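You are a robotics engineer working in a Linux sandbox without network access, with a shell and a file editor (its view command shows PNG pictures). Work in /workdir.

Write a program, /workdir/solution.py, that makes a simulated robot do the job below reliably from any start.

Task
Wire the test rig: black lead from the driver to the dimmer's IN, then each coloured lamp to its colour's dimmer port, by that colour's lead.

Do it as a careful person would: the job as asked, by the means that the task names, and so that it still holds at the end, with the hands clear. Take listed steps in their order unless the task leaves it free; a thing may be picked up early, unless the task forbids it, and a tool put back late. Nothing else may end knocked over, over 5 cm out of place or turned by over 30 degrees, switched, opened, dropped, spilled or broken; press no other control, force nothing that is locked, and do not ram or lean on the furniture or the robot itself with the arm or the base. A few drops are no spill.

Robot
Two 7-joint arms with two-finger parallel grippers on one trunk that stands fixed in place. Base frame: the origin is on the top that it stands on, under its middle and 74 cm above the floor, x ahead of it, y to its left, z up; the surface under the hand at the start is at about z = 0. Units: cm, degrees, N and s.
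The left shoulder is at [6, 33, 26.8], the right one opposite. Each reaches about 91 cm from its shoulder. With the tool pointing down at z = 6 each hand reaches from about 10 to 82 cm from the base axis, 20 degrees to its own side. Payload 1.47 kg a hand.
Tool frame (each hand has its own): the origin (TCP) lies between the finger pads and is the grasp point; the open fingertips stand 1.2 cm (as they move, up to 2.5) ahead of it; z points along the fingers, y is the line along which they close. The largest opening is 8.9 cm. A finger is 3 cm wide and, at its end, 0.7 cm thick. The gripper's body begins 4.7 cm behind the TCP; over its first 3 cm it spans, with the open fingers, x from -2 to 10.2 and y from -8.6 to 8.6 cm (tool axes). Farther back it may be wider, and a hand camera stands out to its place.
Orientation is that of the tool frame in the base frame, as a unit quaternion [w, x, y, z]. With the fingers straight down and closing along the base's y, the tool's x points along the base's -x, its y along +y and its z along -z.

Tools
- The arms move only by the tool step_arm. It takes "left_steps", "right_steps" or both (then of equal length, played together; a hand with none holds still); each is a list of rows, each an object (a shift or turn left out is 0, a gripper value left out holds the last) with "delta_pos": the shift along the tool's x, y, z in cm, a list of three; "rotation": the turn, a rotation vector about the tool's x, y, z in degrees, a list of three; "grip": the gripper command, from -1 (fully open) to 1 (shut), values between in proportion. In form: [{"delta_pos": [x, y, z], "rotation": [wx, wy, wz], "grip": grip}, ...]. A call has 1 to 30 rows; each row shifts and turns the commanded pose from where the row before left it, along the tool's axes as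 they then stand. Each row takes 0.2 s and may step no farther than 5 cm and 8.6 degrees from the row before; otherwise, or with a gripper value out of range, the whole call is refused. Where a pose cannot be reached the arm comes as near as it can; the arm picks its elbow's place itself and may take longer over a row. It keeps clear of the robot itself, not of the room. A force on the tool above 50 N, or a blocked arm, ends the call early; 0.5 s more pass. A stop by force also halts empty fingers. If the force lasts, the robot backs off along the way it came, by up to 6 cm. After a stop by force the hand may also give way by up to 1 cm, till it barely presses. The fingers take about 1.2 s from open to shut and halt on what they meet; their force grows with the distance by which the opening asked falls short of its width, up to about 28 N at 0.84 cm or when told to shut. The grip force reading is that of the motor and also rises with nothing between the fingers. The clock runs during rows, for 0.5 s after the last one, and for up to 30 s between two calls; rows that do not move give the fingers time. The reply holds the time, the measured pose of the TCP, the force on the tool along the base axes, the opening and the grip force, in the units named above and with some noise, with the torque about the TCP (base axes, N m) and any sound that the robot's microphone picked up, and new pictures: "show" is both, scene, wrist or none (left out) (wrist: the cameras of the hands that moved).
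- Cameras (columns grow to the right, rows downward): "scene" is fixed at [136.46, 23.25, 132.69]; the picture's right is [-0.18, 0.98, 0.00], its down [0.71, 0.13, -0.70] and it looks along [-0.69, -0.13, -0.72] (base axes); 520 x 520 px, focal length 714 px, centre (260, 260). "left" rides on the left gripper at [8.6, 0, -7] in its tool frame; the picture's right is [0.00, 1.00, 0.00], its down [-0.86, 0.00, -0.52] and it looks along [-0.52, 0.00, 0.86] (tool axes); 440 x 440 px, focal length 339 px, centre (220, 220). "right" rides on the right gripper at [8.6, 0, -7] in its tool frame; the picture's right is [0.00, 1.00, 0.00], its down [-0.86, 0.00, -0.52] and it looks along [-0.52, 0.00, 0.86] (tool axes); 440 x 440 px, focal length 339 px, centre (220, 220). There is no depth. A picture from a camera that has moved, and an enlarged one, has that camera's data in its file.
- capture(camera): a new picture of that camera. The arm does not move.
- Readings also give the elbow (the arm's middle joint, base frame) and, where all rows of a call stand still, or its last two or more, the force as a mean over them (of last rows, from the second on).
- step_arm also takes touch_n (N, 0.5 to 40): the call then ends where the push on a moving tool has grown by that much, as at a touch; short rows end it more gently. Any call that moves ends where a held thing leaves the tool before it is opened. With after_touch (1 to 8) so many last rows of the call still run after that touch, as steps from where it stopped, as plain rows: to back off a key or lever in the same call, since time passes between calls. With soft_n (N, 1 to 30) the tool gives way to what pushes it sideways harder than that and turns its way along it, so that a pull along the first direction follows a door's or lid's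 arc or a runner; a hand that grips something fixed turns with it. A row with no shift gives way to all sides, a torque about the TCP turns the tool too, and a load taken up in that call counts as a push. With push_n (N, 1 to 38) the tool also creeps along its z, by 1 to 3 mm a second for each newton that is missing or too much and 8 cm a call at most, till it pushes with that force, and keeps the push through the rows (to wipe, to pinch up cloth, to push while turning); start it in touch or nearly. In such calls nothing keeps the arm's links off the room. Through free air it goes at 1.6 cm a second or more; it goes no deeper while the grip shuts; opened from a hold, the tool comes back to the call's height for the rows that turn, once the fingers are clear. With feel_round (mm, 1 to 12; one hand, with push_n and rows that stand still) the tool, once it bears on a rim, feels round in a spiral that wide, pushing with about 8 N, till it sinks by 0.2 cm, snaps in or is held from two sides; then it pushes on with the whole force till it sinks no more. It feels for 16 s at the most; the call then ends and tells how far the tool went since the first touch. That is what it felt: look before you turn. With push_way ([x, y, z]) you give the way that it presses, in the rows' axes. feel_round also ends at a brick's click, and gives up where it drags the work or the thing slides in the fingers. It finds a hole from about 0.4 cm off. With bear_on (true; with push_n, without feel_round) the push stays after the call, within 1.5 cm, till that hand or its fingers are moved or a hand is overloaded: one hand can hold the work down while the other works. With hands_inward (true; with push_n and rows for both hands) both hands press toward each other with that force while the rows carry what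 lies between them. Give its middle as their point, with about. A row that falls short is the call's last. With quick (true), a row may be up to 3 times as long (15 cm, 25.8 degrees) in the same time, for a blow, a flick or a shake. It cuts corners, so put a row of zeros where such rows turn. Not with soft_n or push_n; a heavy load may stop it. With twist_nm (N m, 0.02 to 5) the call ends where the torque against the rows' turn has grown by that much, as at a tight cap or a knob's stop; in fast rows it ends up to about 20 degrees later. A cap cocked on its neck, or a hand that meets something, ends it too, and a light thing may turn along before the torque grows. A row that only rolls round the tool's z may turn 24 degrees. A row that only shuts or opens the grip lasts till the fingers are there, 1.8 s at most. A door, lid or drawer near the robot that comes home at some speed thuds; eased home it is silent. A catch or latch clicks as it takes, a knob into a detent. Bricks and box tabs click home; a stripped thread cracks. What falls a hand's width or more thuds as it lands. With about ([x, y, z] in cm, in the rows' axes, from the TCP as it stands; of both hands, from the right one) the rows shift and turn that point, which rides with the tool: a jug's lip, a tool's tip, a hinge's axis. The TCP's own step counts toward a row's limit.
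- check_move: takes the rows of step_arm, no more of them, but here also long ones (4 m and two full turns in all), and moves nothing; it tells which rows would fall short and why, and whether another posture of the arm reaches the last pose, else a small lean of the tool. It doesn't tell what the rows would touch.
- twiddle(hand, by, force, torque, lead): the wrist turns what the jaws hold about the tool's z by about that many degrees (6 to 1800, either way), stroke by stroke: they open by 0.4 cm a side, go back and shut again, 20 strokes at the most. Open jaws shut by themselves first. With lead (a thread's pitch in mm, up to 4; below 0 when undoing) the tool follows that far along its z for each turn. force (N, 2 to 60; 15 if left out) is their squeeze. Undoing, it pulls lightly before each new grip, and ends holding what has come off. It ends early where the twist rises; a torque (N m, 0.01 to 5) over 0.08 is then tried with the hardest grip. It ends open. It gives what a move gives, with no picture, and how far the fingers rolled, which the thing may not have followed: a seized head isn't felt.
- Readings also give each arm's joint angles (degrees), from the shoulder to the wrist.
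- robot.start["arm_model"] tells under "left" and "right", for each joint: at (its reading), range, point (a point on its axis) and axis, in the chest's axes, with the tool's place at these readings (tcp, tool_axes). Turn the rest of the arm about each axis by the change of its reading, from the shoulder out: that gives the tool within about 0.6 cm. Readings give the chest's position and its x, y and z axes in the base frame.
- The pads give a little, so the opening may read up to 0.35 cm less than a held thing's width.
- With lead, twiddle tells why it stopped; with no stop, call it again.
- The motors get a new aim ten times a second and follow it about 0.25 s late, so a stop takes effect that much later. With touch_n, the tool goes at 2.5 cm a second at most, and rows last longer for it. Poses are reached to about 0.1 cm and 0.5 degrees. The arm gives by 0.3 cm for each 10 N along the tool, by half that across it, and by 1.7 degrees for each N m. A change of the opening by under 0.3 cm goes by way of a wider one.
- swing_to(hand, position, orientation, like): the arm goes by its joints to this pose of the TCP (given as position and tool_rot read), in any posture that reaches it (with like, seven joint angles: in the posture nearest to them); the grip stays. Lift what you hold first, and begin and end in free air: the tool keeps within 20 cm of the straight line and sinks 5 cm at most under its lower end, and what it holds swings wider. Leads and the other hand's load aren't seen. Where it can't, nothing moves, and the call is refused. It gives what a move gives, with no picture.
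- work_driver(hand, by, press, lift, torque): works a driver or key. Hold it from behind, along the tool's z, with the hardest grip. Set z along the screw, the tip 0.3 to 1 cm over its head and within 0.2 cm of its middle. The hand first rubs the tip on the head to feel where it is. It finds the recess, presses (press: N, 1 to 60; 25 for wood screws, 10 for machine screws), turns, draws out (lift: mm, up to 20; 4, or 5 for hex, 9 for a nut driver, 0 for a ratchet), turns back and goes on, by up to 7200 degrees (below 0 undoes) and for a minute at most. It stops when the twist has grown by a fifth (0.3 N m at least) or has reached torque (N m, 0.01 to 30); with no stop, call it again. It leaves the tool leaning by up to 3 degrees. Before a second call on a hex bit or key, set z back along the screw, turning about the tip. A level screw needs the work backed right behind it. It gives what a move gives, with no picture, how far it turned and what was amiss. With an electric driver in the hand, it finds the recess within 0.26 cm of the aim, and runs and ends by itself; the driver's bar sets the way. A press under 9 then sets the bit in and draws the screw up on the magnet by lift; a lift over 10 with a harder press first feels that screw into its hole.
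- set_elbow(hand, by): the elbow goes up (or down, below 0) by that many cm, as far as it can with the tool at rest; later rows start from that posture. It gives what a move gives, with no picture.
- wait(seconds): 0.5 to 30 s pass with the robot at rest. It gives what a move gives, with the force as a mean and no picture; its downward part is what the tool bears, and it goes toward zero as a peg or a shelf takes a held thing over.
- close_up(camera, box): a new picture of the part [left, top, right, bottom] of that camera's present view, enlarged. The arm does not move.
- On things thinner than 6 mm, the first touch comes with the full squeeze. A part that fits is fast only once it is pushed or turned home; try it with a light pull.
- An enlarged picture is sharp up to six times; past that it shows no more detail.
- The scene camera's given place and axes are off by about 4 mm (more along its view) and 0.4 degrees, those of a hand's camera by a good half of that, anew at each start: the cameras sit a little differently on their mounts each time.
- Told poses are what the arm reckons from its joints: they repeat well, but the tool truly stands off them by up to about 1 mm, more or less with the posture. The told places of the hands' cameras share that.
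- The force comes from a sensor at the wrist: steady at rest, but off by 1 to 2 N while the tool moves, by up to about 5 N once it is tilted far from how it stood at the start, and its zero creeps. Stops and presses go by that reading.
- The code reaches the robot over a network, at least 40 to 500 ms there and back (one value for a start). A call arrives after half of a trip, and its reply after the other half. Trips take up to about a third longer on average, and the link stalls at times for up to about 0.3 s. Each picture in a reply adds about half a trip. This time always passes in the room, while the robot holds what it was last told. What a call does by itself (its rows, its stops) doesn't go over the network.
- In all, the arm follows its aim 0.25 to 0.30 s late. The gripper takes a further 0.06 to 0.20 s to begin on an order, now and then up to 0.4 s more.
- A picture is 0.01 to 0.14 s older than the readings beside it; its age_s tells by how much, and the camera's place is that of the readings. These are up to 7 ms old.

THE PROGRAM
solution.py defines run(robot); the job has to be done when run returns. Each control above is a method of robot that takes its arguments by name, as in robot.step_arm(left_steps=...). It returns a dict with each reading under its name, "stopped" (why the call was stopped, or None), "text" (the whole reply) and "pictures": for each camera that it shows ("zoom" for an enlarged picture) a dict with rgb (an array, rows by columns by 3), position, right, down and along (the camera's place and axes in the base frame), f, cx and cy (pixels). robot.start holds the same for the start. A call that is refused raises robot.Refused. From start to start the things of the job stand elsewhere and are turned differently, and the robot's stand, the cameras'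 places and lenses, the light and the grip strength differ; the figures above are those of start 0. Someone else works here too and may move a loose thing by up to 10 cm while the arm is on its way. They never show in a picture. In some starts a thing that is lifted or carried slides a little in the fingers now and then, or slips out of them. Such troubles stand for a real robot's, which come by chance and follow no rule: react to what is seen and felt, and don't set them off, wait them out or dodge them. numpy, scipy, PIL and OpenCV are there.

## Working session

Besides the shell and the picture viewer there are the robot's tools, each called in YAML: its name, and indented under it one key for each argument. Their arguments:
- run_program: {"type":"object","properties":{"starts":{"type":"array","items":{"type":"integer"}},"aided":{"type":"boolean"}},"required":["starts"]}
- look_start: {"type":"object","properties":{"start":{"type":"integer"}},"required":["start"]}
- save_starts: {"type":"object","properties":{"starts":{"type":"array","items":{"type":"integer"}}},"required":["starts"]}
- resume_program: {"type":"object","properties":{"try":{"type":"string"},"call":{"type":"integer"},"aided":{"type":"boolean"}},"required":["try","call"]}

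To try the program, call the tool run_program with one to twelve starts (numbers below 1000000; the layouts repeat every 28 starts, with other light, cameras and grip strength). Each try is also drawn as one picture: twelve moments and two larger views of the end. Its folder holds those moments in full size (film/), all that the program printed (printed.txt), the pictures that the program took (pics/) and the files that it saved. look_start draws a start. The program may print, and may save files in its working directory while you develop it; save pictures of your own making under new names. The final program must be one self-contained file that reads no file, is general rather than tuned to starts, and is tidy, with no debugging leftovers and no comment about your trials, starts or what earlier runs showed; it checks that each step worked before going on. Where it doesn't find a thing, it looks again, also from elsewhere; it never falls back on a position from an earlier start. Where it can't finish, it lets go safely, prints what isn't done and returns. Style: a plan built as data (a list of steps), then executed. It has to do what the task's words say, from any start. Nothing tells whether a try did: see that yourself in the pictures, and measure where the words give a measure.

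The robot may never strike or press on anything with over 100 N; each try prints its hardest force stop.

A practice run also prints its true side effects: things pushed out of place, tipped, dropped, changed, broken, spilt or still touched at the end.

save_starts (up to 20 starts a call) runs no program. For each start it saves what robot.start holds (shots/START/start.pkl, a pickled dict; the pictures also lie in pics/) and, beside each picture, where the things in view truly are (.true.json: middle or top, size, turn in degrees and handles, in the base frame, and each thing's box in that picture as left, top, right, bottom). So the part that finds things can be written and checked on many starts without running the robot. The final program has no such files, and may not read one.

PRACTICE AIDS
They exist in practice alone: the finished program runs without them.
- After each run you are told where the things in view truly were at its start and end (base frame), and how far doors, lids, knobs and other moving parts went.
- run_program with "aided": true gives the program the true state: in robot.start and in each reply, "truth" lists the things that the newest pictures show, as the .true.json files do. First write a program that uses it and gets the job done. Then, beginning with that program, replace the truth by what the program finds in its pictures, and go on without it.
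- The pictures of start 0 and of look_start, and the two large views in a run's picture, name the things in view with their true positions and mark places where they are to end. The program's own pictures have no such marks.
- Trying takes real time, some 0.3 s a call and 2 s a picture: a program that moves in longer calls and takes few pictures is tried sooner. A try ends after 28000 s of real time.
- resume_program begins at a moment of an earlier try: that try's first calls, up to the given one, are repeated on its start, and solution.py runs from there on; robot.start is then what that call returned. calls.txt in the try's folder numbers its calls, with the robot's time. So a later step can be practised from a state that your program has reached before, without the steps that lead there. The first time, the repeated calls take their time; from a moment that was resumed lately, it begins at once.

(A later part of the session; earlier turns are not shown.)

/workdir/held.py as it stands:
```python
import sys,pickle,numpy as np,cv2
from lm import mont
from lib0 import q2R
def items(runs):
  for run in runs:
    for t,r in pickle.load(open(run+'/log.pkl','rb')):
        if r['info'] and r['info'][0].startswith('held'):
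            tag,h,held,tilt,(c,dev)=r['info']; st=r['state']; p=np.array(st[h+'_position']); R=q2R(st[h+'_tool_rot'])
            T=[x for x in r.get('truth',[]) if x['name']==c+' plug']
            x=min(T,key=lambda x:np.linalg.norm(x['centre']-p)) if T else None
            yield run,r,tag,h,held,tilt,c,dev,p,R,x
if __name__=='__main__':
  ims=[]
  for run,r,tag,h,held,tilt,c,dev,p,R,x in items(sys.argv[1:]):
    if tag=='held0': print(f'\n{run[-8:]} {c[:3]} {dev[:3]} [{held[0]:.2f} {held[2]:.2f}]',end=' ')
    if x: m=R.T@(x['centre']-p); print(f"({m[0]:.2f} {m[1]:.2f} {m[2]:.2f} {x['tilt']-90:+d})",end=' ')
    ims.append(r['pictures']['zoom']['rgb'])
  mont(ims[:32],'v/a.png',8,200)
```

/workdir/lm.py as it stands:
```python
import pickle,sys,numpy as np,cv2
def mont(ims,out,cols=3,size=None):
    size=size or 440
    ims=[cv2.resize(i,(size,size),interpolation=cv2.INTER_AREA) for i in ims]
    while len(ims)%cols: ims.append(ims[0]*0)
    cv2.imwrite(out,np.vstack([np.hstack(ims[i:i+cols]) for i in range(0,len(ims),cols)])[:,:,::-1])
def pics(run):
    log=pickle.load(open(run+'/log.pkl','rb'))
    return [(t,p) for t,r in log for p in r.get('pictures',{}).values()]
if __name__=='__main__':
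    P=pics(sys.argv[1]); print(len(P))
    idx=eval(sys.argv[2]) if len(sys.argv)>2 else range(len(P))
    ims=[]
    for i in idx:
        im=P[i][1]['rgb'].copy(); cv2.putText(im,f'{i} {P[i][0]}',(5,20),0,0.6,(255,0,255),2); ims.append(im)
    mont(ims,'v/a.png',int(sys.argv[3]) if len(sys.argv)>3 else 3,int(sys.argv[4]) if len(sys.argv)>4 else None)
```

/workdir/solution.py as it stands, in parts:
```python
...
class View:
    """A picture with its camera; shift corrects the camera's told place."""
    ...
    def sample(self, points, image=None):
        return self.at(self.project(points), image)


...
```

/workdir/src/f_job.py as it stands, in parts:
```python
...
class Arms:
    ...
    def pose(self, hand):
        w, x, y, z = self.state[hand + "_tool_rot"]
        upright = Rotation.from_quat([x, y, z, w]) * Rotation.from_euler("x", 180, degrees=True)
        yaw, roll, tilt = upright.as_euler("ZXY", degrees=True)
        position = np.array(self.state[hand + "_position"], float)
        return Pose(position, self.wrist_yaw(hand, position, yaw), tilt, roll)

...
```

run_program:
  starts: [4,6,15,19,20,22]
  aided: true

```text
start 4: the program ran to its end; ended at 400 s after 242 calls; force stops 0; side effects: none; picture: runs/011_start4/film.png
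truly, at the start (base frame, cm): blue lead middle [43.1, 17.6, 0.2]; blue plug middle [42.8, -1.9, 0.7], turned -74.0 degrees; blue plug middle [43.5, 37.1, 0.7], turned 102.0 degrees; black lead middle [41.1, 11.0, 0.2]; black plug middle [40.9, -8.5, 0.7], turned -72.0 degrees; black plug middle [41.1, 30.5, 0.7], turned 107.0 degrees; yellow lead middle [27.2, 14.1, 0.2]; yellow plug middle [27.2, -11.9, 0.7], turned -89.0 degrees; yellow plug middle [27.0, 40.0, 0.7], turned 111.0 degrees; red lead middle [31.3, 2.6, 0.2]; red plug middle [31.5, -23.3, 0.7], turned -96.0 degrees; red plug middle [31.0, 28.6, 0.7], turned 88.0 degrees
truly, at the end (base frame, cm): blue lead middle [35.6, 18.2, 2.2]; blue plug middle [25.6, 12.2, 4.3], turned 160.0 degrees; blue plug middle [25.6, 24.5, 4.3], turned 135.0 degrees; black lead middle [35.5, -8.8, 2.2]; black plug middle [25.6, -15.0, 4.3], turned 135.0 degrees; black plug middle [25.6, -2.2, 4.3], turned 150.0 degrees; yellow lead middle [38.2, -5.8, 1.1]; yellow plug middle [26.6, -21.2, 0.7], turned -109.0 degrees; yellow plug middle [25.6, 2.6, 4.3], turned 157.0 degrees; red lead middle [35.4, -9.6, 1.7]; red plug middle [25.6, -27.5, 4.3], turned 141.0 degrees; red plug middle [25.6, 7.4, 4.3], turned 147.0 degrees
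7

start 6: the program ran to its end; ended at 321 s after 199 calls; force stops 2, the hardest at 50 N; side effects: none; picture: runs/011_start6/film.png
truly, at the start (base frame, cm): blue lead middle [46.1, 9.6, 0.2]; blue plug middle [46.9, -9.9, 0.7], turned -71.0 degrees; blue plug middle [45.3, 29.0, 0.7], turned 105.0 degrees; black lead middle [41.5, 0.0, 0.2]; black plug middle [45.3, -19.1, 0.7], turned -60.0 degrees; black plug middle [37.6, 19.1, 0.7], turned 118.0 degrees; yellow lead middle [36.8, 4.2, 0.2]; yellow plug middle [39.7, -21.7, 0.7], turned -82.0 degrees; yellow plug middle [33.8, 30.0, 0.7], turned 117.0 degrees; red lead middle [27.6, 11.4, 0.2]; red plug middle [27.9, -14.6, 0.7], turned -95.0 degrees; red plug middle [27.2, 37.3, 0.7], turned 89.0 degrees
truly, at the end (base frame, cm): blue lead middle [35.6, 18.2, 2.2]; blue plug middle [25.6, 12.2, 4.3], turned -165.0 degrees; blue plug middle [25.5, 24.5, 4.3], turned -173.0 degrees; black lead middle [35.5, -8.6, 2.1]; black plug middle [25.6, -15.0, 4.2], turned 143.0 degrees; black plug middle [25.6, -2.2, 4.2], turned 171.0 degrees; yellow lead middle [36.9, 18.0, 1.0]; yellow plug middle [39.3, -7.5, 0.7], turned -91.0 degrees; yellow plug middle [25.6, 37.4, 4.2], turned 100.0 degrees; red lead middle [35.6, -10.0, 2.1]; red plug middle [25.6, -27.5, 4.3], turned 171.0 degrees; red plug middle [25.6, 7.4, 4.3], turned -177.0 degrees
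8

start 15: the program ran to its end; ended at 442 s after 284 calls; force stops 0; side effects: none; picture: runs/011_start15/film.png
truly, at the start (base frame, cm): blue lead middle [43.7, 17.7, 0.2]; blue plug middle [44.8, -1.8, 0.7], turned -70.0 degrees; blue plug middle [42.6, 37.1, 0.7], turned 106.0 degrees; black lead middle [41.3, -2.3, 0.2]; black plug middle [42.6, -21.8, 0.7], turned -68.0 degrees; black plug middle [40.0, 17.1, 0.7], turned 111.0 degrees; yellow lead middle [31.2, -5.9, 0.3]; yellow plug middle [40.7, -29.9, 0.7], turned -80.0 degrees; yellow plug middle [25.8, 19.5, 0.7], turned 107.0 degrees; red lead middle [29.0, 5.8, 0.4]; red plug middle [32.3, -19.6, 0.7], turned -121.0 degrees; red plug middle [28.1, 31.4, 0.7], turned 121.0 degrees; round joiner middle [37.8, -44.0, 1.1], turned 90.0 degrees
truly, at the end (base frame, cm): blue lead middle [35.6, 18.2, 2.3]; blue plug middle [25.6, 12.2, 4.3], turned -174.0 degrees; blue plug middle [25.6, 24.5, 4.3], turned 152.0 degrees; black lead middle [35.5, -8.7, 2.2]; black plug middle [25.6, -15.0, 4.3], turned 175.0 degrees; black plug middle [25.6, -2.2, 4.2], turned 70.0 degrees; yellow lead middle [35.6, 20.0, 1.8]; yellow plug middle [25.6, 2.6, 4.3], turned -176.0 degrees; yellow plug middle [25.6, 37.5, 4.3], turned 133.0 degrees; red lead middle [35.7, -10.1, 1.7]; red plug middle [25.6, -27.5, 4.3], turned 176.0 degrees; red plug middle [25.6, 7.4, 4.3], turned -165.0 degrees; round joiner middle [37.8, -44.0, 1.1], turned 90.0 degrees
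8

start 19: the program ran to its end; ended at 304 s after 199 calls; force stops 0; side effects: none; picture: runs/011_start19/film.png
truly, at the start (base frame, cm): blue lead middle [43.3, 11.7, 0.2]; blue plug middle [46.8, -7.1, 0.7], turned -62.0 degrees; blue plug middle [38.2, 30.4, 0.7], turned 122.0 degrees; black lead middle [44.3, -1.4, 0.4]; black plug middle [45.2, -20.9, 0.7], turned -112.0 degrees; black plug middle [43.1, 17.9, 0.7], turned 102.0 degrees; yellow lead middle [32.4, 15.1, 0.2]; yellow plug middle [35.0, -10.7, 0.7], turned -86.0 degrees; yellow plug middle [29.7, 41.0, 0.7], turned 129.0 degrees; red lead middle [29.2, 3.8, 0.3]; red plug middle [27.0, -22.1, 0.7], turned -178.0 degrees; red plug middle [30.3, 29.8, 0.9], turned -175.0 degrees
truly, at the end (base frame, cm): blue lead middle [35.6, 18.1, 2.3]; blue plug middle [25.6, 12.2, 4.3], turned -174.0 degrees; blue plug middle [25.6, 24.5, 4.3], turned 169.0 degrees; black lead middle [35.8, -2.1, 1.7]; black plug middle [29.9, -13.9, 0.7], turned -81.0 degrees; black plug middle [26.0, -1.9, 4.2], turned -49.0 degrees; yellow lead middle [35.4, 19.3, 1.6]; yellow plug middle [25.6, 2.7, 4.2], turned -126.0 degrees; yellow plug middle [25.6, 37.5, 4.2], turned -83.0 degrees; red lead middle [35.5, -10.3, 1.6]; red plug middle [25.6, -27.5, 4.3], turned -162.0 degrees; red plug middle [25.6, 7.4, 4.3], turned -168.0 degrees; round joiner middle [37.8, -44.0, 1.1], turned 90.0 degrees
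8

start 20: the program ran to its end; ended at 237 s after 183 calls; force stops 1, the hardest at 50 N; side effects: none; picture: runs/011_start20/film.png
truly, at the start (base frame, cm): blue lead middle [41.2, 14.3, 0.2]; blue plug middle [44.2, -4.9, 0.7], turned -64.0 degrees; blue plug middle [38.1, 33.5, 0.7], turned 111.0 degrees; black lead middle [38.9, -8.2, 0.2]; black plug middle [37.5, -27.6, 0.7], turned -76.0 degrees; black plug middle [40.2, 11.2, 0.7], turned 103.0 degrees; yellow lead middle [27.1, 11.7, 0.2]; yellow plug middle [27.1, -14.1, 0.7], turned -80.0 degrees; yellow plug middle [29.9, 37.3, 0.7], turned 104.0 degrees; red lead middle [28.0, 2.5, 0.3]; red plug middle [29.2, -23.4, 0.7], turned -124.0 degrees; red plug middle [27.4, 28.3, 0.7], turned 90.0 degrees
truly, at the end (base frame, cm): blue lead middle [35.6, 18.2, 2.2]; blue plug middle [25.5, 12.2, 4.3], turned -162.0 degrees; blue plug middle [25.6, 24.5, 4.3], turned -165.0 degrees; black lead middle [33.9, -5.5, 1.9]; black plug middle [25.6, -15.0, 4.3], turned 179.0 degrees; black plug middle [25.6, -2.1, 4.2], turned -72.0 degrees; yellow lead middle [31.8, 19.7, 1.4]; yellow plug middle [25.8, 2.6, 4.3], turned 163.0 degrees; yellow plug middle [25.6, 37.5, 4.2], turned -174.0 degrees; red lead middle [35.8, -9.7, 1.8]; red plug middle [25.6, -27.4, 4.3], turned 123.0 degrees; red plug middle [25.6, 7.4, 4.3], turned 168.0 degrees
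8

start 22: the program ran to its end; ended at 377 s after 225 calls; force stops 0; side effects: none; picture: runs/011_start22/film.png
truly, at the start (base frame, cm): blue lead middle [42.7, 8.2, 0.2]; blue plug middle [43.7, -11.2, 0.7], turned -70.0 degrees; blue plug middle [41.6, 27.7, 0.7], turned 106.0 degrees; black lead middle [27.4, -12.7, 0.2]; black plug middle [26.7, -32.2, 0.7], turned -75.0 degrees; black plug middle [27.9, 6.7, 0.7], turned 105.0 degrees; yellow lead middle [36.3, -3.6, 0.3]; yellow plug middle [38.2, -29.5, 0.7], turned -83.0 degrees; yellow plug middle [32.8, 22.0, 0.7], turned 110.0 degrees; red lead middle [33.5, 5.1, 0.2]; red plug middle [29.7, -20.3, 0.7], turned -97.0 degrees; red plug middle [36.9, 30.4, 0.7], turned 68.0 degrees
truly, at the end (base frame, cm): blue lead middle [35.6, 18.1, 2.2]; blue plug middle [25.6, 12.2, 4.3], turned -163.0 degrees; blue plug middle [25.6, 24.5, 4.3], turned 168.0 degrees; black lead middle [33.3, -4.1, 3.2]; black plug middle [25.6, -15.0, 4.2], turned 119.0 degrees; black plug middle [25.6, -2.2, 4.1], turned 32.0 degrees; yellow lead middle [35.3, 19.2, 1.7]; yellow plug middle [25.6, 2.6, 4.3], turned -150.0 degrees; yellow plug middle [25.6, 37.5, 4.2], turned 149.0 degrees; red lead middle [35.6, -9.6, 1.8]; red plug middle [25.6, -27.5, 4.3], turned -171.0 degrees; red plug middle [25.6, 7.4, 4.3], turned 152.0 degrees; round joiner middle [37.8, -44.0, 1.1], turned 90.0 degrees
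8
```

```bash
cd /workdir && cat > lg.sh <<'E'
#!/bin/bash
# compact log
grep -v "socket (" runs/$1/log.txt | sed -E "s/Plug\(colour='([a-z]{3})[a-z]*', middle=\(\[ *([-0-9.]+) *, *([-0-9.]+) *, *[-0-9. ]+\]\), yaw=(-?[0-9]+)[.0-9]*, score=([0-9.]+)\)/\1(\2,\3,\4,\5)/g; s/Grasp\(pose=Pose\(position=\(//; s/Step\(colour=//; s/; the commanded pose.*(measured one|got|now l)//; s/stopped in row [0-9]+ //; s/it sank and bears again, or is held from two sides/sank/; s/the force on the tool changed by as much as was asked/touch/; s/opening=/o/; s/cost=/c/; s/yaw=/y/; s/tilt=/t/; s/roll=/r/; s/  +/ /g" | cut -c1-170
E
chmod +x lg.sh; ./lg.sh 011_start4 | sed -n '15,75p'; for s in 6 19 20; do echo == $s; ./lg.sh 011_start$s | grep -E "STEP|STOP|HEARD|SETBACK|shift|lead"; done
```

```text
[52 p21 t84] push [-0.81 -0.1 0.07] snap (left hand): sank [[-0.71, 0.01, 0.11]]
[54 p21 t86] pull 4.70
[56 p21 t88] STEP 'yellow', device='lamp')
[59 p23 t91] survey [yel(27.24,-11.78,-91,0.86), yel(26.96,40.04,92,0.82)]
[61 p24 t96] close [yel(27.2,40.24,90,0.87)]
[61 p24 t96] width left None
[66 p25 t102] grasp [27.17, 32.18, 2.51]), y-85.5, t0.0, r0.0), o1.9, c2.75)
[68 p25 t110] STOP (left hand): touchi
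[68 p25 t110] down 0.05 (left hand): touch [ 0.1 -0.1 0.7]
[69 p25 t111] lead 0.36 63
[69 p25 t111] shift [14. 0. 0.] (([33.69, 34.97, 0.7 ]), 159.63)
[72 p25 t118] SETBACK the yellow plug had to be drawn into the open
[72 p25 t118] STEP 'yellow', device='lamp')
[75 p27 t122] survey [yel(40.95,40.13,90,0.88), yel(27.25,-9.06,-100,0.86)]
[77 p28 t126] close [yel(41.33,40.23,90,0.87)]
[77 p28 t126] width left None
[82 p29 t132] grasp [41.07, 33.64, 2.51]), y-86.49, t0.0, r0.0), o1.9, c2.07)
[84 p29 t140] down 0.04 None [0.5 0.3 1.4]
[85 p29 t141] lead 0.36 64
[85 p29 t141] shift [-7.73 -2.07 0. ] (([38.22, 35.84, 0.7 ]), 41.11)
[88 p29 t147] SETBACK the yellow plug had to be drawn into the open
[88 p29 t147] STEP 'yellow', device='lamp')
[94 p33 t154] survey [yel(33.11,38.12,91,0.89), yel(26.03,-12.24,-107,0.52), yel(43.08,48.78,1,0.74)]
[96 p34 t162] close []
[96 p34 t162] SETBACK the yellow plug is no longer where it was seen
[96 p34 t162] STEP 'yellow', device='lamp')
[102 p38 t172] survey [yel(33.09,38.11,93,0.88), yel(26.03,-12.17,-107,0.51), yel(43.07,48.75,3,0.76)]
[104 p39 t180] close []
[104 p39 t180] SETBACK the yellow plug is no longer where it was seen
[104 p39 t180] STEP 'yellow', device='lamp')
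[110 p43 t190] survey [yel(33.09,38.12,91,0.89), yel(26.09,-12.11,-106,0.53), yel(43.03,48.78,2,0.73)]
[112 p44 t197] close [yel(37.23,50.87,-109,0.48)]
[114 p45 t201] close []
[114 p45 t201] SETBACK the yellow plug is no longer where it was seen
[114 p45 t201] STEP 'yellow', device='lamp')
[120 p49 t208] survey [yel(33.12,38.17,91,0.89), yel(26.,-12.23,-107,0.51), yel(43.12,48.75,2,0.75)]
[122 p50 t215] close [yel(37.19,50.75,-111,0.50)]
[124 p51 t220] close []
[124 p51 t220] SETBACK the yellow plug is no longer where it was seen
[124 p51 t220] STEP 'yellow', device='lamp')
[130 p55 t228] survey [yel(33.06,38.14,93,0.89), yel(26.12,-12.18,-107,0.54), yel(43.22,48.76,1,0.75)]
[132 p56 t235] close []
[132 p56 t235] SETBACK the yellow plug is no longer where it was seen
[132 p56 t235] STEP 'yellow', device='dimmer')
[138 p60 t246] survey [yel(33.09,38.16,92,0.88), yel(26.08,-12.18,-106,0.53), yel(43.06,48.85,2,0.72)]
[140 p61 t251] close [yel(33.39,38.21,90,0.84)]
[141 p61 t251] grasp [33.39, 37.38, 2.75]), y-90.0, t5.0, r0), o2.9, c0.0)
[143 p61 t255] down 0.04 None [0.7 0. 0.1]
[144 p61 t257] width left 1.41
[151 p64 t271] push [-0.76 -0.12 0.08] snap (left hand): sank [[-0.7, 0.01, 0.09]]
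[153 p64 t273] pull 5.10
[155 p64 t276] STEP 'red', device='lamp')
[158 p66 t279] survey [red(31.55,-23.2,-90,0.85), red(30.93,28.79,91,0.85)]
[160 p67 t283] close [red(31.31,-23.2,-88,0.83)]
[161 p67 t283] grasp [ 31.29, -22.37, 2.75]), y91.50, t5.0, r0), o2.3, c0.60)
[163 p67 t287] down -0.04 None [-0.4 -0.6 0.5]
[164 p67 t289] width right 1.41
[171 p70 t301] push [-0.47 -0.07 0.13] snap (right hand): sank [[-0.9, -0.1, 0.04]]
[173 p70 t303] pull 5.19
[175 p70 t306] STEP 'red', device='dimmer')
[178 p72 t308] survey [red(31.69,17.49,102,0.84)]
== 6
[16 p9 t21] STEP 'black', device='driver')
[36 p15 t59] STEP 'black', device='dimmer')
[56 p21 t88] STEP 'yellow', device='lamp')
[76 p27 t119] STEP 'yellow', device='dimmer')
[85 p30 t132] STOP (right hand): the force on the tool passed its limit at 50 N (the readings are from after the
[96 p33 t163] STOP (right hand): the force on the tool passed its limit at 50 N (the readings are from after the
[96 p33 t163] STEP 'red', device='lamp')
[109 p37 t187] lead 0.31 63
[109 p37 t187] shift [5.66 5.66 0. ] (([33.48, -8.84, 0.7 ]), -90.0)
[112 p37 t193] SETBACK the red plug had to be drawn into the open
[112 p37 t193] STEP 'red', device='lamp')
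[132 p43 t224] STEP 'red', device='dimmer')
[152 p49 t255] STEP 'blue', device='lamp')
[172 p55 t286] STEP 'blue', device='dimmer')
== 19
[16 p9 t20] STEP 'black', device='driver')
[36 p15 t56] STEP 'black', device='dimmer')
[56 p21 t86] STEP 'yellow', device='lamp')
[76 p27 t118] STEP 'yellow', device='dimmer')
[96 p33 t147] STEP 'red', device='lamp')
[109 p37 t170] lead 0.36 62
[109 p37 t170] shift [ 9. 15.59 0. ] (([31.99, -5.34, 0.7 ]), -114.25)
[110 p37 t174] HEARD pop
[112 p37 t178] SETBACK the red plug had to be drawn into the open
[112 p37 t178] STEP 'red', device='lamp')
[132 p43 t208] STEP 'red', device='dimmer')
[152 p49 t238] STEP 'blue', device='lamp')
[172 p55 t266] STEP 'blue', device='dimmer')
== 20
[16 p9 t17] STEP 'black', device='driver')
[36 p15 t51] STEP 'black', device='dimmer')
[56 p21 t78] STEP 'yellow', device='lamp')
[76 p27 t106] STEP 'yellow', device='dimmer')
[96 p33 t130] STOP (right hand): the force on the tool passed its limit at 50 N (the readings are from after the
[96 p33 t130] STEP 'red', device='lamp')
[116 p39 t157] STEP 'red', device='dimmer')
[136 p45 t182] STEP 'blue', device='lamp')
[156 p51 t207] STEP 'blue', device='dimmer')
```

```bash
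cd /workdir && cat > calls.py <<'E'
import pickle,sys,numpy as np
from scipy.spatial.transform import Rotation as Ro
log=pickle.load(open('runs/'+sys.argv[1]+'/log.pkl','rb')); a,b=map(int,sys.argv[2:4])
for t,r in log:
    if a<=r['n']<=b and r['call'] in('step_arm','swing_to','wait','set_elbow'):
        for h in('left','right'):
            if h+'_steps' in r['kw'] or r['kw'].get('hand')==h:
                w,x,y,z=r[h+'_tool_rot']; e=(Ro.from_quat([x,y,z,w])*Ro.from_euler('x',180,degrees=True)).as_euler('ZXY',degrees=True).round().astype(int)
                print(r['n'],t,h[0],r[h+'_position'],e,'F',r[h+'_force'],'w',r[h+'_gripper_width'],r.get('heard') or '',(r['stopped'] or '')[8:60], *( [np.int32(r[h+'_joint angles']),r[h+'_elbow']] if len(sys.argv)>4 else []))
E
python3 calls.py 011_start6 80 97; ./lg.sh 011_start6 | sed -n '25,36p'; python3 calls.py 011_start20 80 97;  python3 lm.py runs/011_start6 "[28,29,30,31,32,33]" 3 400; cp v/a.png v/b.png;  python3 lm.py runs/011_start20 "[28,29,30,31,32,33]" 3 400
```

```text
80 approach l [42.94, 32.74, 31.92] [0 0 0] F [0.1, -0.1, 0.1] w 2.89  
80 approach r [38.91, -8.47, 13.04] [85  0  0] F [0.0, -0.1, 0.3] w 2.89  
83 take r [39.19, -6.27, 4.84] [85  0  5] F [0.0, -0.2, 0.0] w 2.89  
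84 take r [39.12, -6.35, 3.03] [85  0  5] F [-0.1, -0.4, -0.3] w 2.89  
85 take r [39.31, -6.12, 3.61] [85 -1  5] F [-1.7, -0.8, 5.3] w 1.4  in row 1 (right hand): the force on the tool passed 
86 pick_up r [39.25, -5.77, 8.53] [85 -1  4] F [-0.2, 0.0, -0.1] w 1.36  
88 plug_in r [32.46, 2.7, 9.57] [0 0 4] F [-0.3, -0.6, -0.1] w 1.36  
90 plug_in r [28.56, 2.62, 7.23] [0 0 4] F [0.0, 0.0, 0.3] w 1.36  
92 plug_in r [25.63, 2.1, 7.17] [0 0 4] F [8.6, 0.3, -3.6] w 1.4  
93 plug_in r [25.63, 2.08, 7.19] [0 0 4] F [4.7, 0.2, -0.8] w 1.4  
94 plug_in r [25.62, 2.09, 7.19] [0 0 4] F [7.6, -1.0, -0.9] w 1.36  
95 let_go r [25.62, 2.08, 7.19] [0 0 4] F [7.7, -0.8, -0.9] w 1.36  
96 let_go r [25.63, 1.98, 7.37] [0 0 4] F [0.1, -0.4, 0.0] w 1.36  in row 2 (right hand): the force on the tool passed 
97 survey l [43.02, 24.99, 32.01] [0 0 0] F [-0.3, -0.3, -0.2] w 2.89  
97 survey r [43.11, -15.88, 31.92] [0 0 0] F [0.1, -0.2, -0.1] w 1.36  
[76 p27 t119] STEP 'yellow', device='dimmer')
[79 p29 t121] survey [yel(38.99,-7.07,-95,0.81)]
[81 p30 t126] close [yel(39.05,-7.18,-94,0.84)]
[82 p30 t126] grasp [39.11, -6.36, 3.08]), y85.5, t5.0, r0), o2.9, c2.59)
[84 p30 t130] down -0.05 None [-0.1 -0.4 -0.3]
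[85 p30 t132] STOP (right hand): the force on the tool passed its limit at 50 N (the readings are from after the
[85 p30 t132] width right 1.4
[92 p33 t159] push [-1.3 -0.57 -0.03] None None [[0.0, -0.56, -0.08]]
[94 p33 t161] pull 3.90
[96 p33 t163] STOP (right hand): the force on the tool passed its limit at 50 N (the readings are from after the
[96 p33 t163] STEP 'red', device='lamp')
[99 p35 t167] survey [red(27.88,-14.47,-90,0.81), red(27.23,36.3,91,0.61)]
80 approach l [42.94, 32.69, 31.98] [0 0 0] F [-0.1, -0.5, -0.2] w 2.91  
80 approach r [28.14, -8.37, 13.0] [80  0  0] F [0.1, 0.0, 0.0] w 2.91  
83 take r [27.6, -7.53, 4.96] [ 80   6 -14] F [0.6, 0.2, 0.1] w 2.31  
84 take r [27.47, -7.13, 3.31] [ 80   6 -14] F [0.4, 0.1, 0.0] w 2.31  
85 take r [27.47, -7.14, 3.34] [ 80   6 -14] F [0.4, 0.2, 1.0] w 1.41  
86 pick_up r [27.7, -8.59, 8.45] [ 80   6 -14] F [0.0, 0.2, -0.4] w 1.41  
88 plug_in r [31.36, 2.85, 9.36] [  1   0 -14] F [-0.6, -0.5, -0.4] w 1.41  
90 plug_in r [27.41, 2.63, 6.89] [  1   0 -14] F [-0.4, -0.1, 0.3] w 1.41  
92 plug_in r [25.68, 2.63, 6.96] [  0   0 -16] F [0.6, -0.7, 0.1] w 1.41  in row 10 (right hand): it sank and bears again, or 
93 plug_in r [25.7, 2.64, 6.95] [  0   0 -16] F [-3.4, -1.2, 1.4] w 1.41  
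94 plug_in r [25.69, 2.63, 6.96] [  0   0 -16] F [-0.4, -0.6, 0.2] w 1.41  
95 let_go r [25.69, 2.63, 6.96] [  0   0 -16] F [-0.1, 0.1, -0.6] w 2.4  
96 let_go r [25.57, 2.55, 7.51] [  0   0 -16] F [0.1, 0.1, -0.5] w 2.4  in row 2 (right hand): the force on the tool passed 
97 survey l [43.01, 25.01, 32.0] [0 0 0] F [-0.1, -0.6, -0.1] w 2.91  
97 survey r [42.97, -16.06, 31.95] [0 0 0] F [0.1, 0.1, -0.4] w 2.4  
64
60
```

View /workdir/v/b.png

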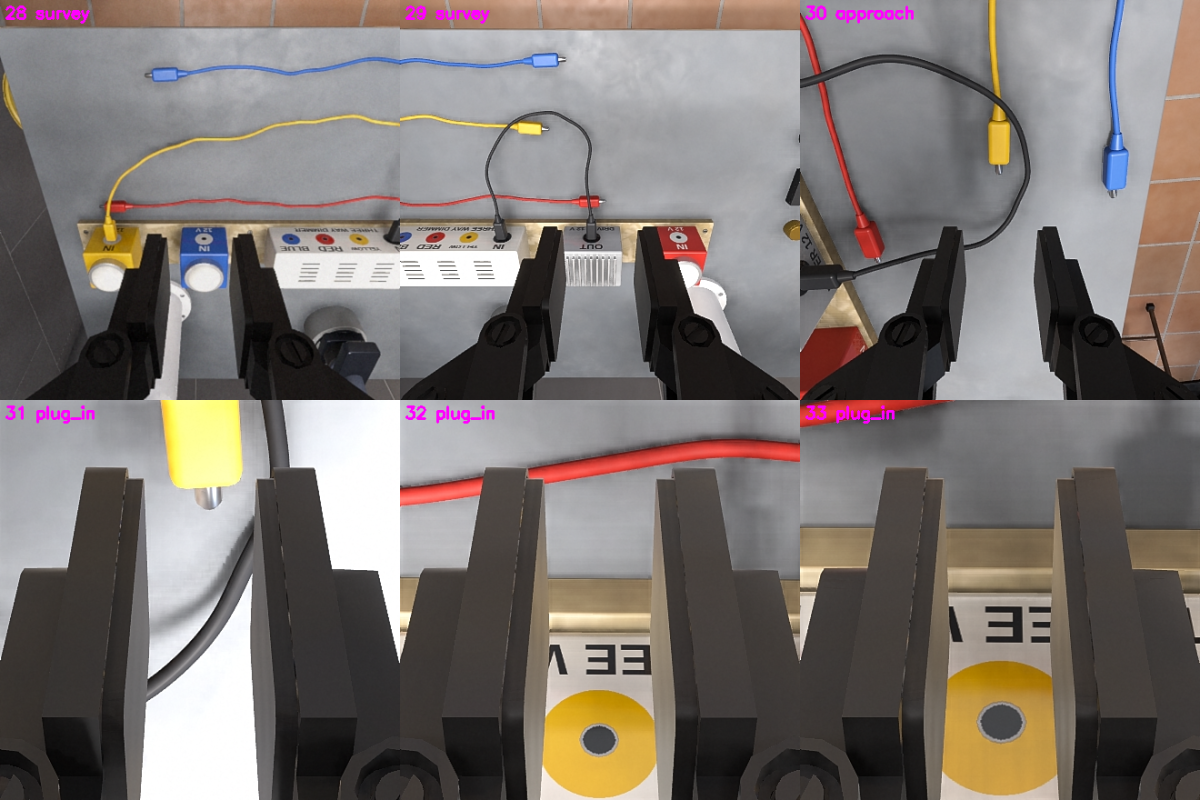

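View /workdir/v/a.png

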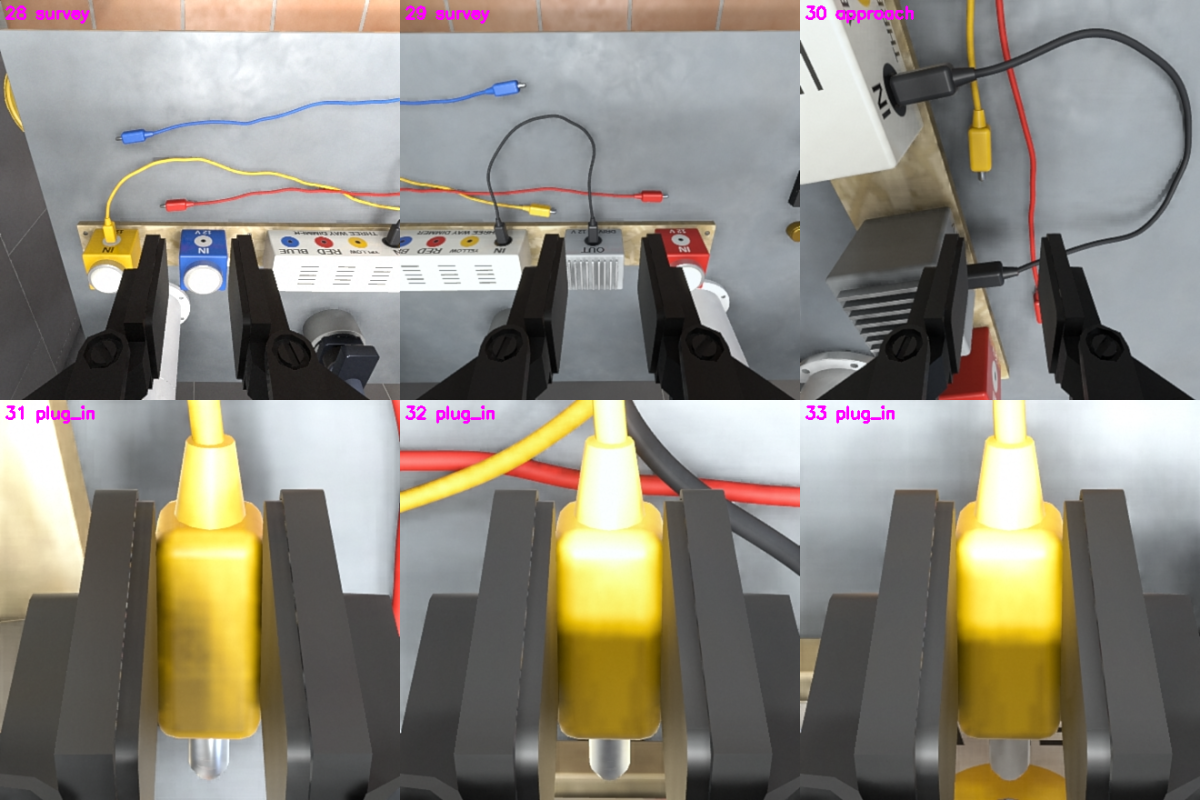

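```bash
cd /workdir && cat > ends.py <<'E'
import pickle,sys,numpy as np,cv2
from solution import View
from lm import pics
ims=[]
for run in sys.argv[1:]:
    run,_,k=run.partition(':'); P=pics('runs/'+run); 
    V=[View(p) for t,p in (P[int(k):int(k)+2] if k else P[-2:])]
    X,Yg=np.meshgrid(np.arange(18,52,0.125),np.arange(-40,48,0.125),indexing='ij'); G=np.stack([X,Yg,0*X+1.0],-1)
    a,b=sorted(V,key=lambda v:v.origin[1]); im=np.uint8(np.where((Yg<4.7)[...,None],a.sample(G),b.sample(G))).copy()
    cv2.putText(im,run+' '+k,(5,260),0,0.6,(255,0,255),2); ims.append(im)
if len(ims)%2: ims.append(ims[0]*0)
cv2.imwrite('v/a.png',np.vstack([np.hstack(ims[i:i+2]) for i in range(0,len(ims),2)])[:,:,::-1])
E
python3 ends.py 011_start15 011_start19 011_start20 011_start22 008_start1 008_start4; cp v/a.png v/b.png; python3 lm.py runs/011_start4 "[28,30,32]" 3 440; for s in 15 22; do echo == $s; ./lg.sh 011_start$s | grep -E "STEP|STOP|HEARD|SETBACK|shift|lead|survey"; done;  python3 calls.py 011_start22 0 300 | awk '/plug_in/' | grep -E " \[2[89]\." 
```

```text
91
== 15
[16 p9 t20] STEP 'black', device='driver')
[19 p11 t29] survey [bla(40.47,17.21,94,0.83), bla(42.75,-21.7,-85,0.80)]
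[36 p15 t57] STEP 'black', device='dimmer')
[39 p17 t60] survey [bla(40.46,16.8,87,0.84)]
[56 p21 t88] STEP 'yellow', device='lamp')
[59 p23 t90] survey [yel(40.8,-29.73,-59,0.88), yel(26.16,19.57,90,0.62)]
[68 p25 t108] STOP (left hand): touchi
[69 p25 t109] lead 0.0 64
[69 p25 t109] SETBACK the yellow lead could not be taken
[71 p25 t113] STEP 'yellow', device='lamp')
[74 p27 t116] survey [yel(40.82,-29.74,-61,0.88), yel(26.07,19.53,93,0.59)]
[83 p29 t134] STOP (left hand): touchi
[84 p29 t135] lead 0.0 64
[84 p29 t135] SETBACK the yellow lead could not be taken
[86 p29 t138] STEP 'yellow', device='lamp')
[89 p31 t141] survey [yel(40.86,-29.83,-61,0.88), yel(26.1,19.45,90,0.60)]
[99 p33 t160] lead 0.35 64
[99 p33 t160] shift [3.86 1.04 0. ] (([26.27, 18.3 , 0.7 ]), 96.97)
[102 p33 t165] SETBACK the yellow plug had to be drawn into the open
[102 p33 t165] STEP 'yellow', device='lamp')
[105 p35 t168] survey [yel(41.14,-29.65,-83,0.88), yel(26.03,19.41,94,0.59)]
[114 p37 t185] STOP (left hand): touchi
[115 p37 t187] lead 0.35 64
[115 p37 t187] shift [ 12.73 -12.73 0. ] (([31.66, 3.53, 0.7 ]), 116.72)
[118 p37 t192] SETBACK the yellow plug had to be drawn into the open
[120 p37 t194] STEP 'yellow', device='lamp')
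[123 p39 t195] survey [yel(41.81,-35.99,-91,0.88), yel(26.88,11.34,-54,0.69)]
[135 p42 t222] lead 0.35 62
[135 p42 t222] shift [11. 0. 0.] (([34.3 , 7.66, 0.7 ]), 163.01)
[138 p42 t228] SETBACK the yellow plug had to be drawn into the open
[138 p42 t228] STEP 'yellow', device='lamp')
[141 p44 t232] survey [yel(41.75,-37.72,-93,0.88), yel(38.63,12.53,119,0.88)]
[158 p48 t257] STEP 'yellow', device='dimmer')
[161 p50 t260] survey [yel(42.91,-5.4,-91,0.87)]
[166 p51 t268] STOP (right hand): touch
[174 p52 t282] lead 0.32 64
[174 p52 t282] shift [-7.73 2.07 0. ] (([40.21, -1.1 , 0.7 ]), -42.55)
[177 p52 t288] SETBACK the yellow plug had to be drawn into the open
[177 p52 t288] STEP 'yellow', device='dimmer')
[180 p54 t292] survey [yel(37.93,-2.79,-66,0.83)]
[197 p58 t320] STEP 'red', device='lamp')
[200 p60 t323] survey [red(28.41,31.74,95,0.88), red(32.4,-19.75,-77,0.85)]
[217 p64 t350] STEP 'red', device='dimmer')
[220 p66 t352] survey [red(30.76,16.75,106,0.86)]
[237 p70 t378] STEP 'blue', device='lamp')
[240 p72 t381] survey [blu(43.18,37.53,94,0.86), blu(44.86,-1.58,-87,0.83)]
[257 p76 t407] STEP 'blue', device='dimmer')
[260 p78 t410] survey [blu(44.74,-3.5,-90,0.83)]
== 22
[16 p9 t24] STEP 'black', device='driver')
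[19 p11 t33] survey [bla(27.74,6.68,90,0.82), bla(26.48,-32.23,-92,0.77)]
[29 p13 t54] lead 0.32 63
[29 p13 t54] shift [14. 0. 0.] (([ 27.39, -25.47, 0.7 ]), -103.76)
[32 p13 t61] SETBACK the black plug had to be drawn into the open
[32 p13 t61] STEP 'black', device='driver')
[35 p15 t65] survey [bla(27.53,-27.74,-129,0.84), bla(32.54,2.99,139,0.79)]
[52 p19 t92] STEP 'black', device='dimmer')
[55 p21 t95] survey [bla(32.75,2.86,140,0.74)]
[72 p25 t122] STEP 'yellow', device='lamp')
[75 p27 t125] survey [yel(37.91,-29.56,-85,0.89), yel(32.71,21.98,105,0.88)]
[92 p31 t154] STEP 'yellow', device='dimmer')
[95 p33 t158] survey [yel(38.39,-7.14,-96,0.81)]
[101 p34 t174] SETBACK the yellow plug was not gripped squarely
[103 p34 t178] STEP 'yellow', device='dimmer')
[106 p36 t182] survey [yel(38.32,-7.07,-95,0.81)]
[115 p38 t201] STOP (right hand): touch
[116 p38 t203] lead 0.0 63
[116 p38 t203] SETBACK the yellow lead could not be taken
[118 p38 t206] STEP 'yellow', device='dimmer')
[121 p40 t209] survey [yel(38.43,-7.03,-92,0.78)]
[138 p44 t239] STEP 'red', device='lamp')
[141 p46 t243] survey [red(35.6,-18.23,-66,0.86), red(37.33,32.74,86,0.81)]
[158 p50 t275] STEP 'red', device='dimmer')
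[161 p52 t278] survey [red(39.33,16.44,92,0.74)]
[178 p56 t307] STEP 'blue', device='lamp')
[181 p58 t309] survey [blu(41.56,27.55,94,0.85), blu(43.51,-11.27,-88,0.84)]
[198 p62 t338] STEP 'blue', device='dimmer')
[201 p64 t340] survey [blu(43.79,-4.83,-83,0.84)]
46 plug_in r [28.64, -15.13, 6.71] [ 0  0 16] F [0.1, -0.3, 0.0] w 1.43  
66 plug_in l [28.23, -2.15, 6.61] [0 0 4] F [-0.3, -0.6, -0.3] w 1.4  
86 plug_in l [28.22, 37.59, 6.25] [0 0 5] F [-0.2, -0.3, 0.0] w 1.4  
132 plug_in r [28.17, 2.55, 6.64] [0 0 5] F [0.1, -0.3, -0.4] w 1.4  
152 plug_in r [28.16, -27.58, 6.31] [0 0 5] F [0.3, -0.2, 0.0] w 1.4  
172 plug_in l [28.09, 7.49, 6.65] [0 0 5] F [-0.1, -1.1, 0.9] w 1.4  
192 plug_in l [28.14, 24.62, 6.37] [0 0 5] F [-0.1, -0.4, 0.9] w 1.4  
212 plug_in r [28.03, 12.29, 6.42] [0 0 5] F [0.2, -0.2, 0.0] w 1.4  
```

View /workdir/v/b.png

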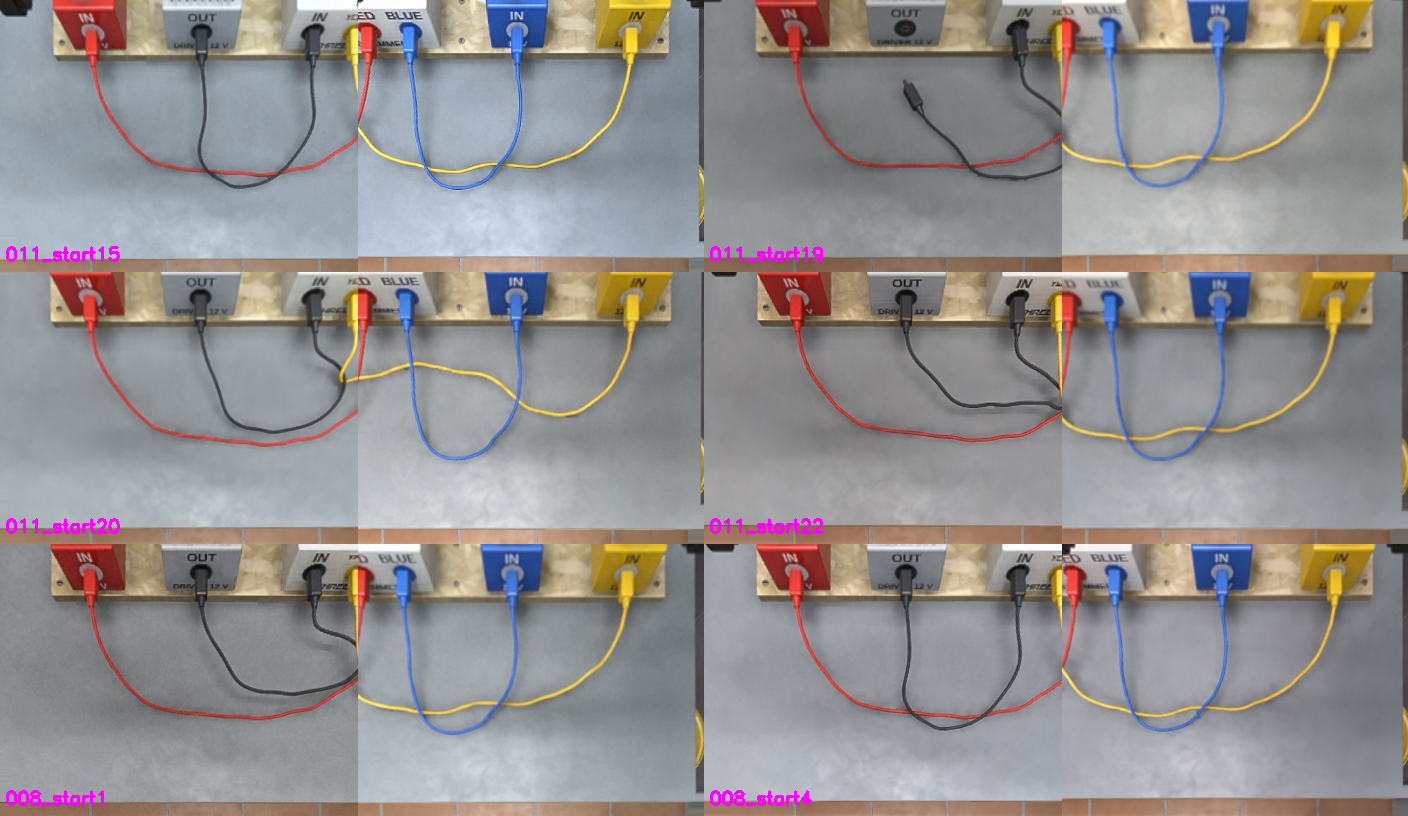

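View /workdir/v/a.png

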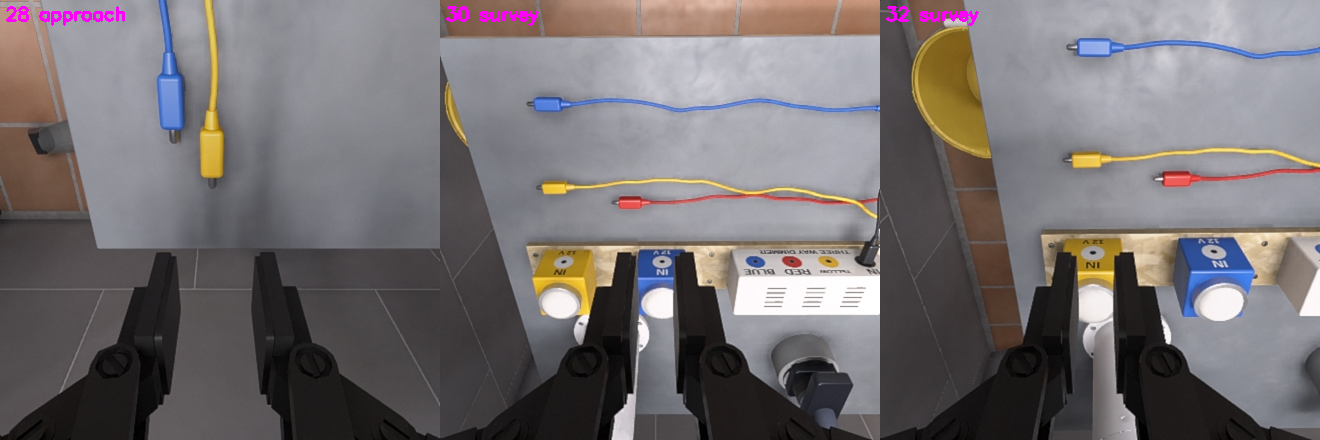

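```bash
cd /workdir && cat > slides.py <<'E'
import sys,numpy as np
from held import items
cur=[];n=0
def flush():
    if not cur: return
    run,c,dev,held,tilt=cur[0][:5]; M=np.array([x[5] for x in cur])
    if np.ptp(M[:,:3],axis=0).max()>0.2 or np.ptp(M[:,3])>3 or abs(M[:,0]-held[0]).max()>0.35 or abs(M[:,2]-held[2]).max()>0.2 or abs(M[:,3]).max()>4:
        print(run[-11:],cur[0][6],c[:3],dev[:3],f'[{held[0]:.2f} {held[2]:.2f} t{tilt:.0f}]',*[f'({m[0]:.2f} {m[1]:.2f} {m[2]:.2f} {m[3]:+.0f})' for m in M])
for run,r,tag,h,held,tilt,c,dev,p,R,x in items(sys.argv[1:]):
    if tag=='held0': flush(); cur=[]; n+=1
    if x: cur.append((run,c,dev,held,tilt,[*(R.T@(x['centre']-p)),x['tilt']-90],r['n']))
flush(); print(n)
E
python3 slides.py runs/011_*
```

```text
011_start15 47 bla dim [-0.64 2.14 t5] (-0.99 -0.06 2.13 +0) (-0.77 -0.13 2.10 +0) (-0.76 -0.12 2.17 +2)
011_start15 149 yel lam [-0.63 2.08 t5] (-1.01 -0.08 2.11 +0) (-1.04 -0.06 2.09 +0) (-1.05 -0.03 2.16 +0)
011_start15 248 blu lam [-0.63 2.03 t5] (-1.02 0.04 2.07 +0) (-0.94 -0.12 2.07 +0) (-0.95 -0.05 2.07 +0)
/011_start6 87 yel dim [-0.85 2.97 t5] (-1.21 0.09 7.95 +0) (7.45 10.31 8.35 +0) (11.22 10.22 5.65 +0)
/011_start6 123 red lam [-0.66 2.18 t5] (-0.74 0.08 2.14 +0) (-0.62 0.05 2.22 +4) (-0.71 0.04 2.22 +3)
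47
```

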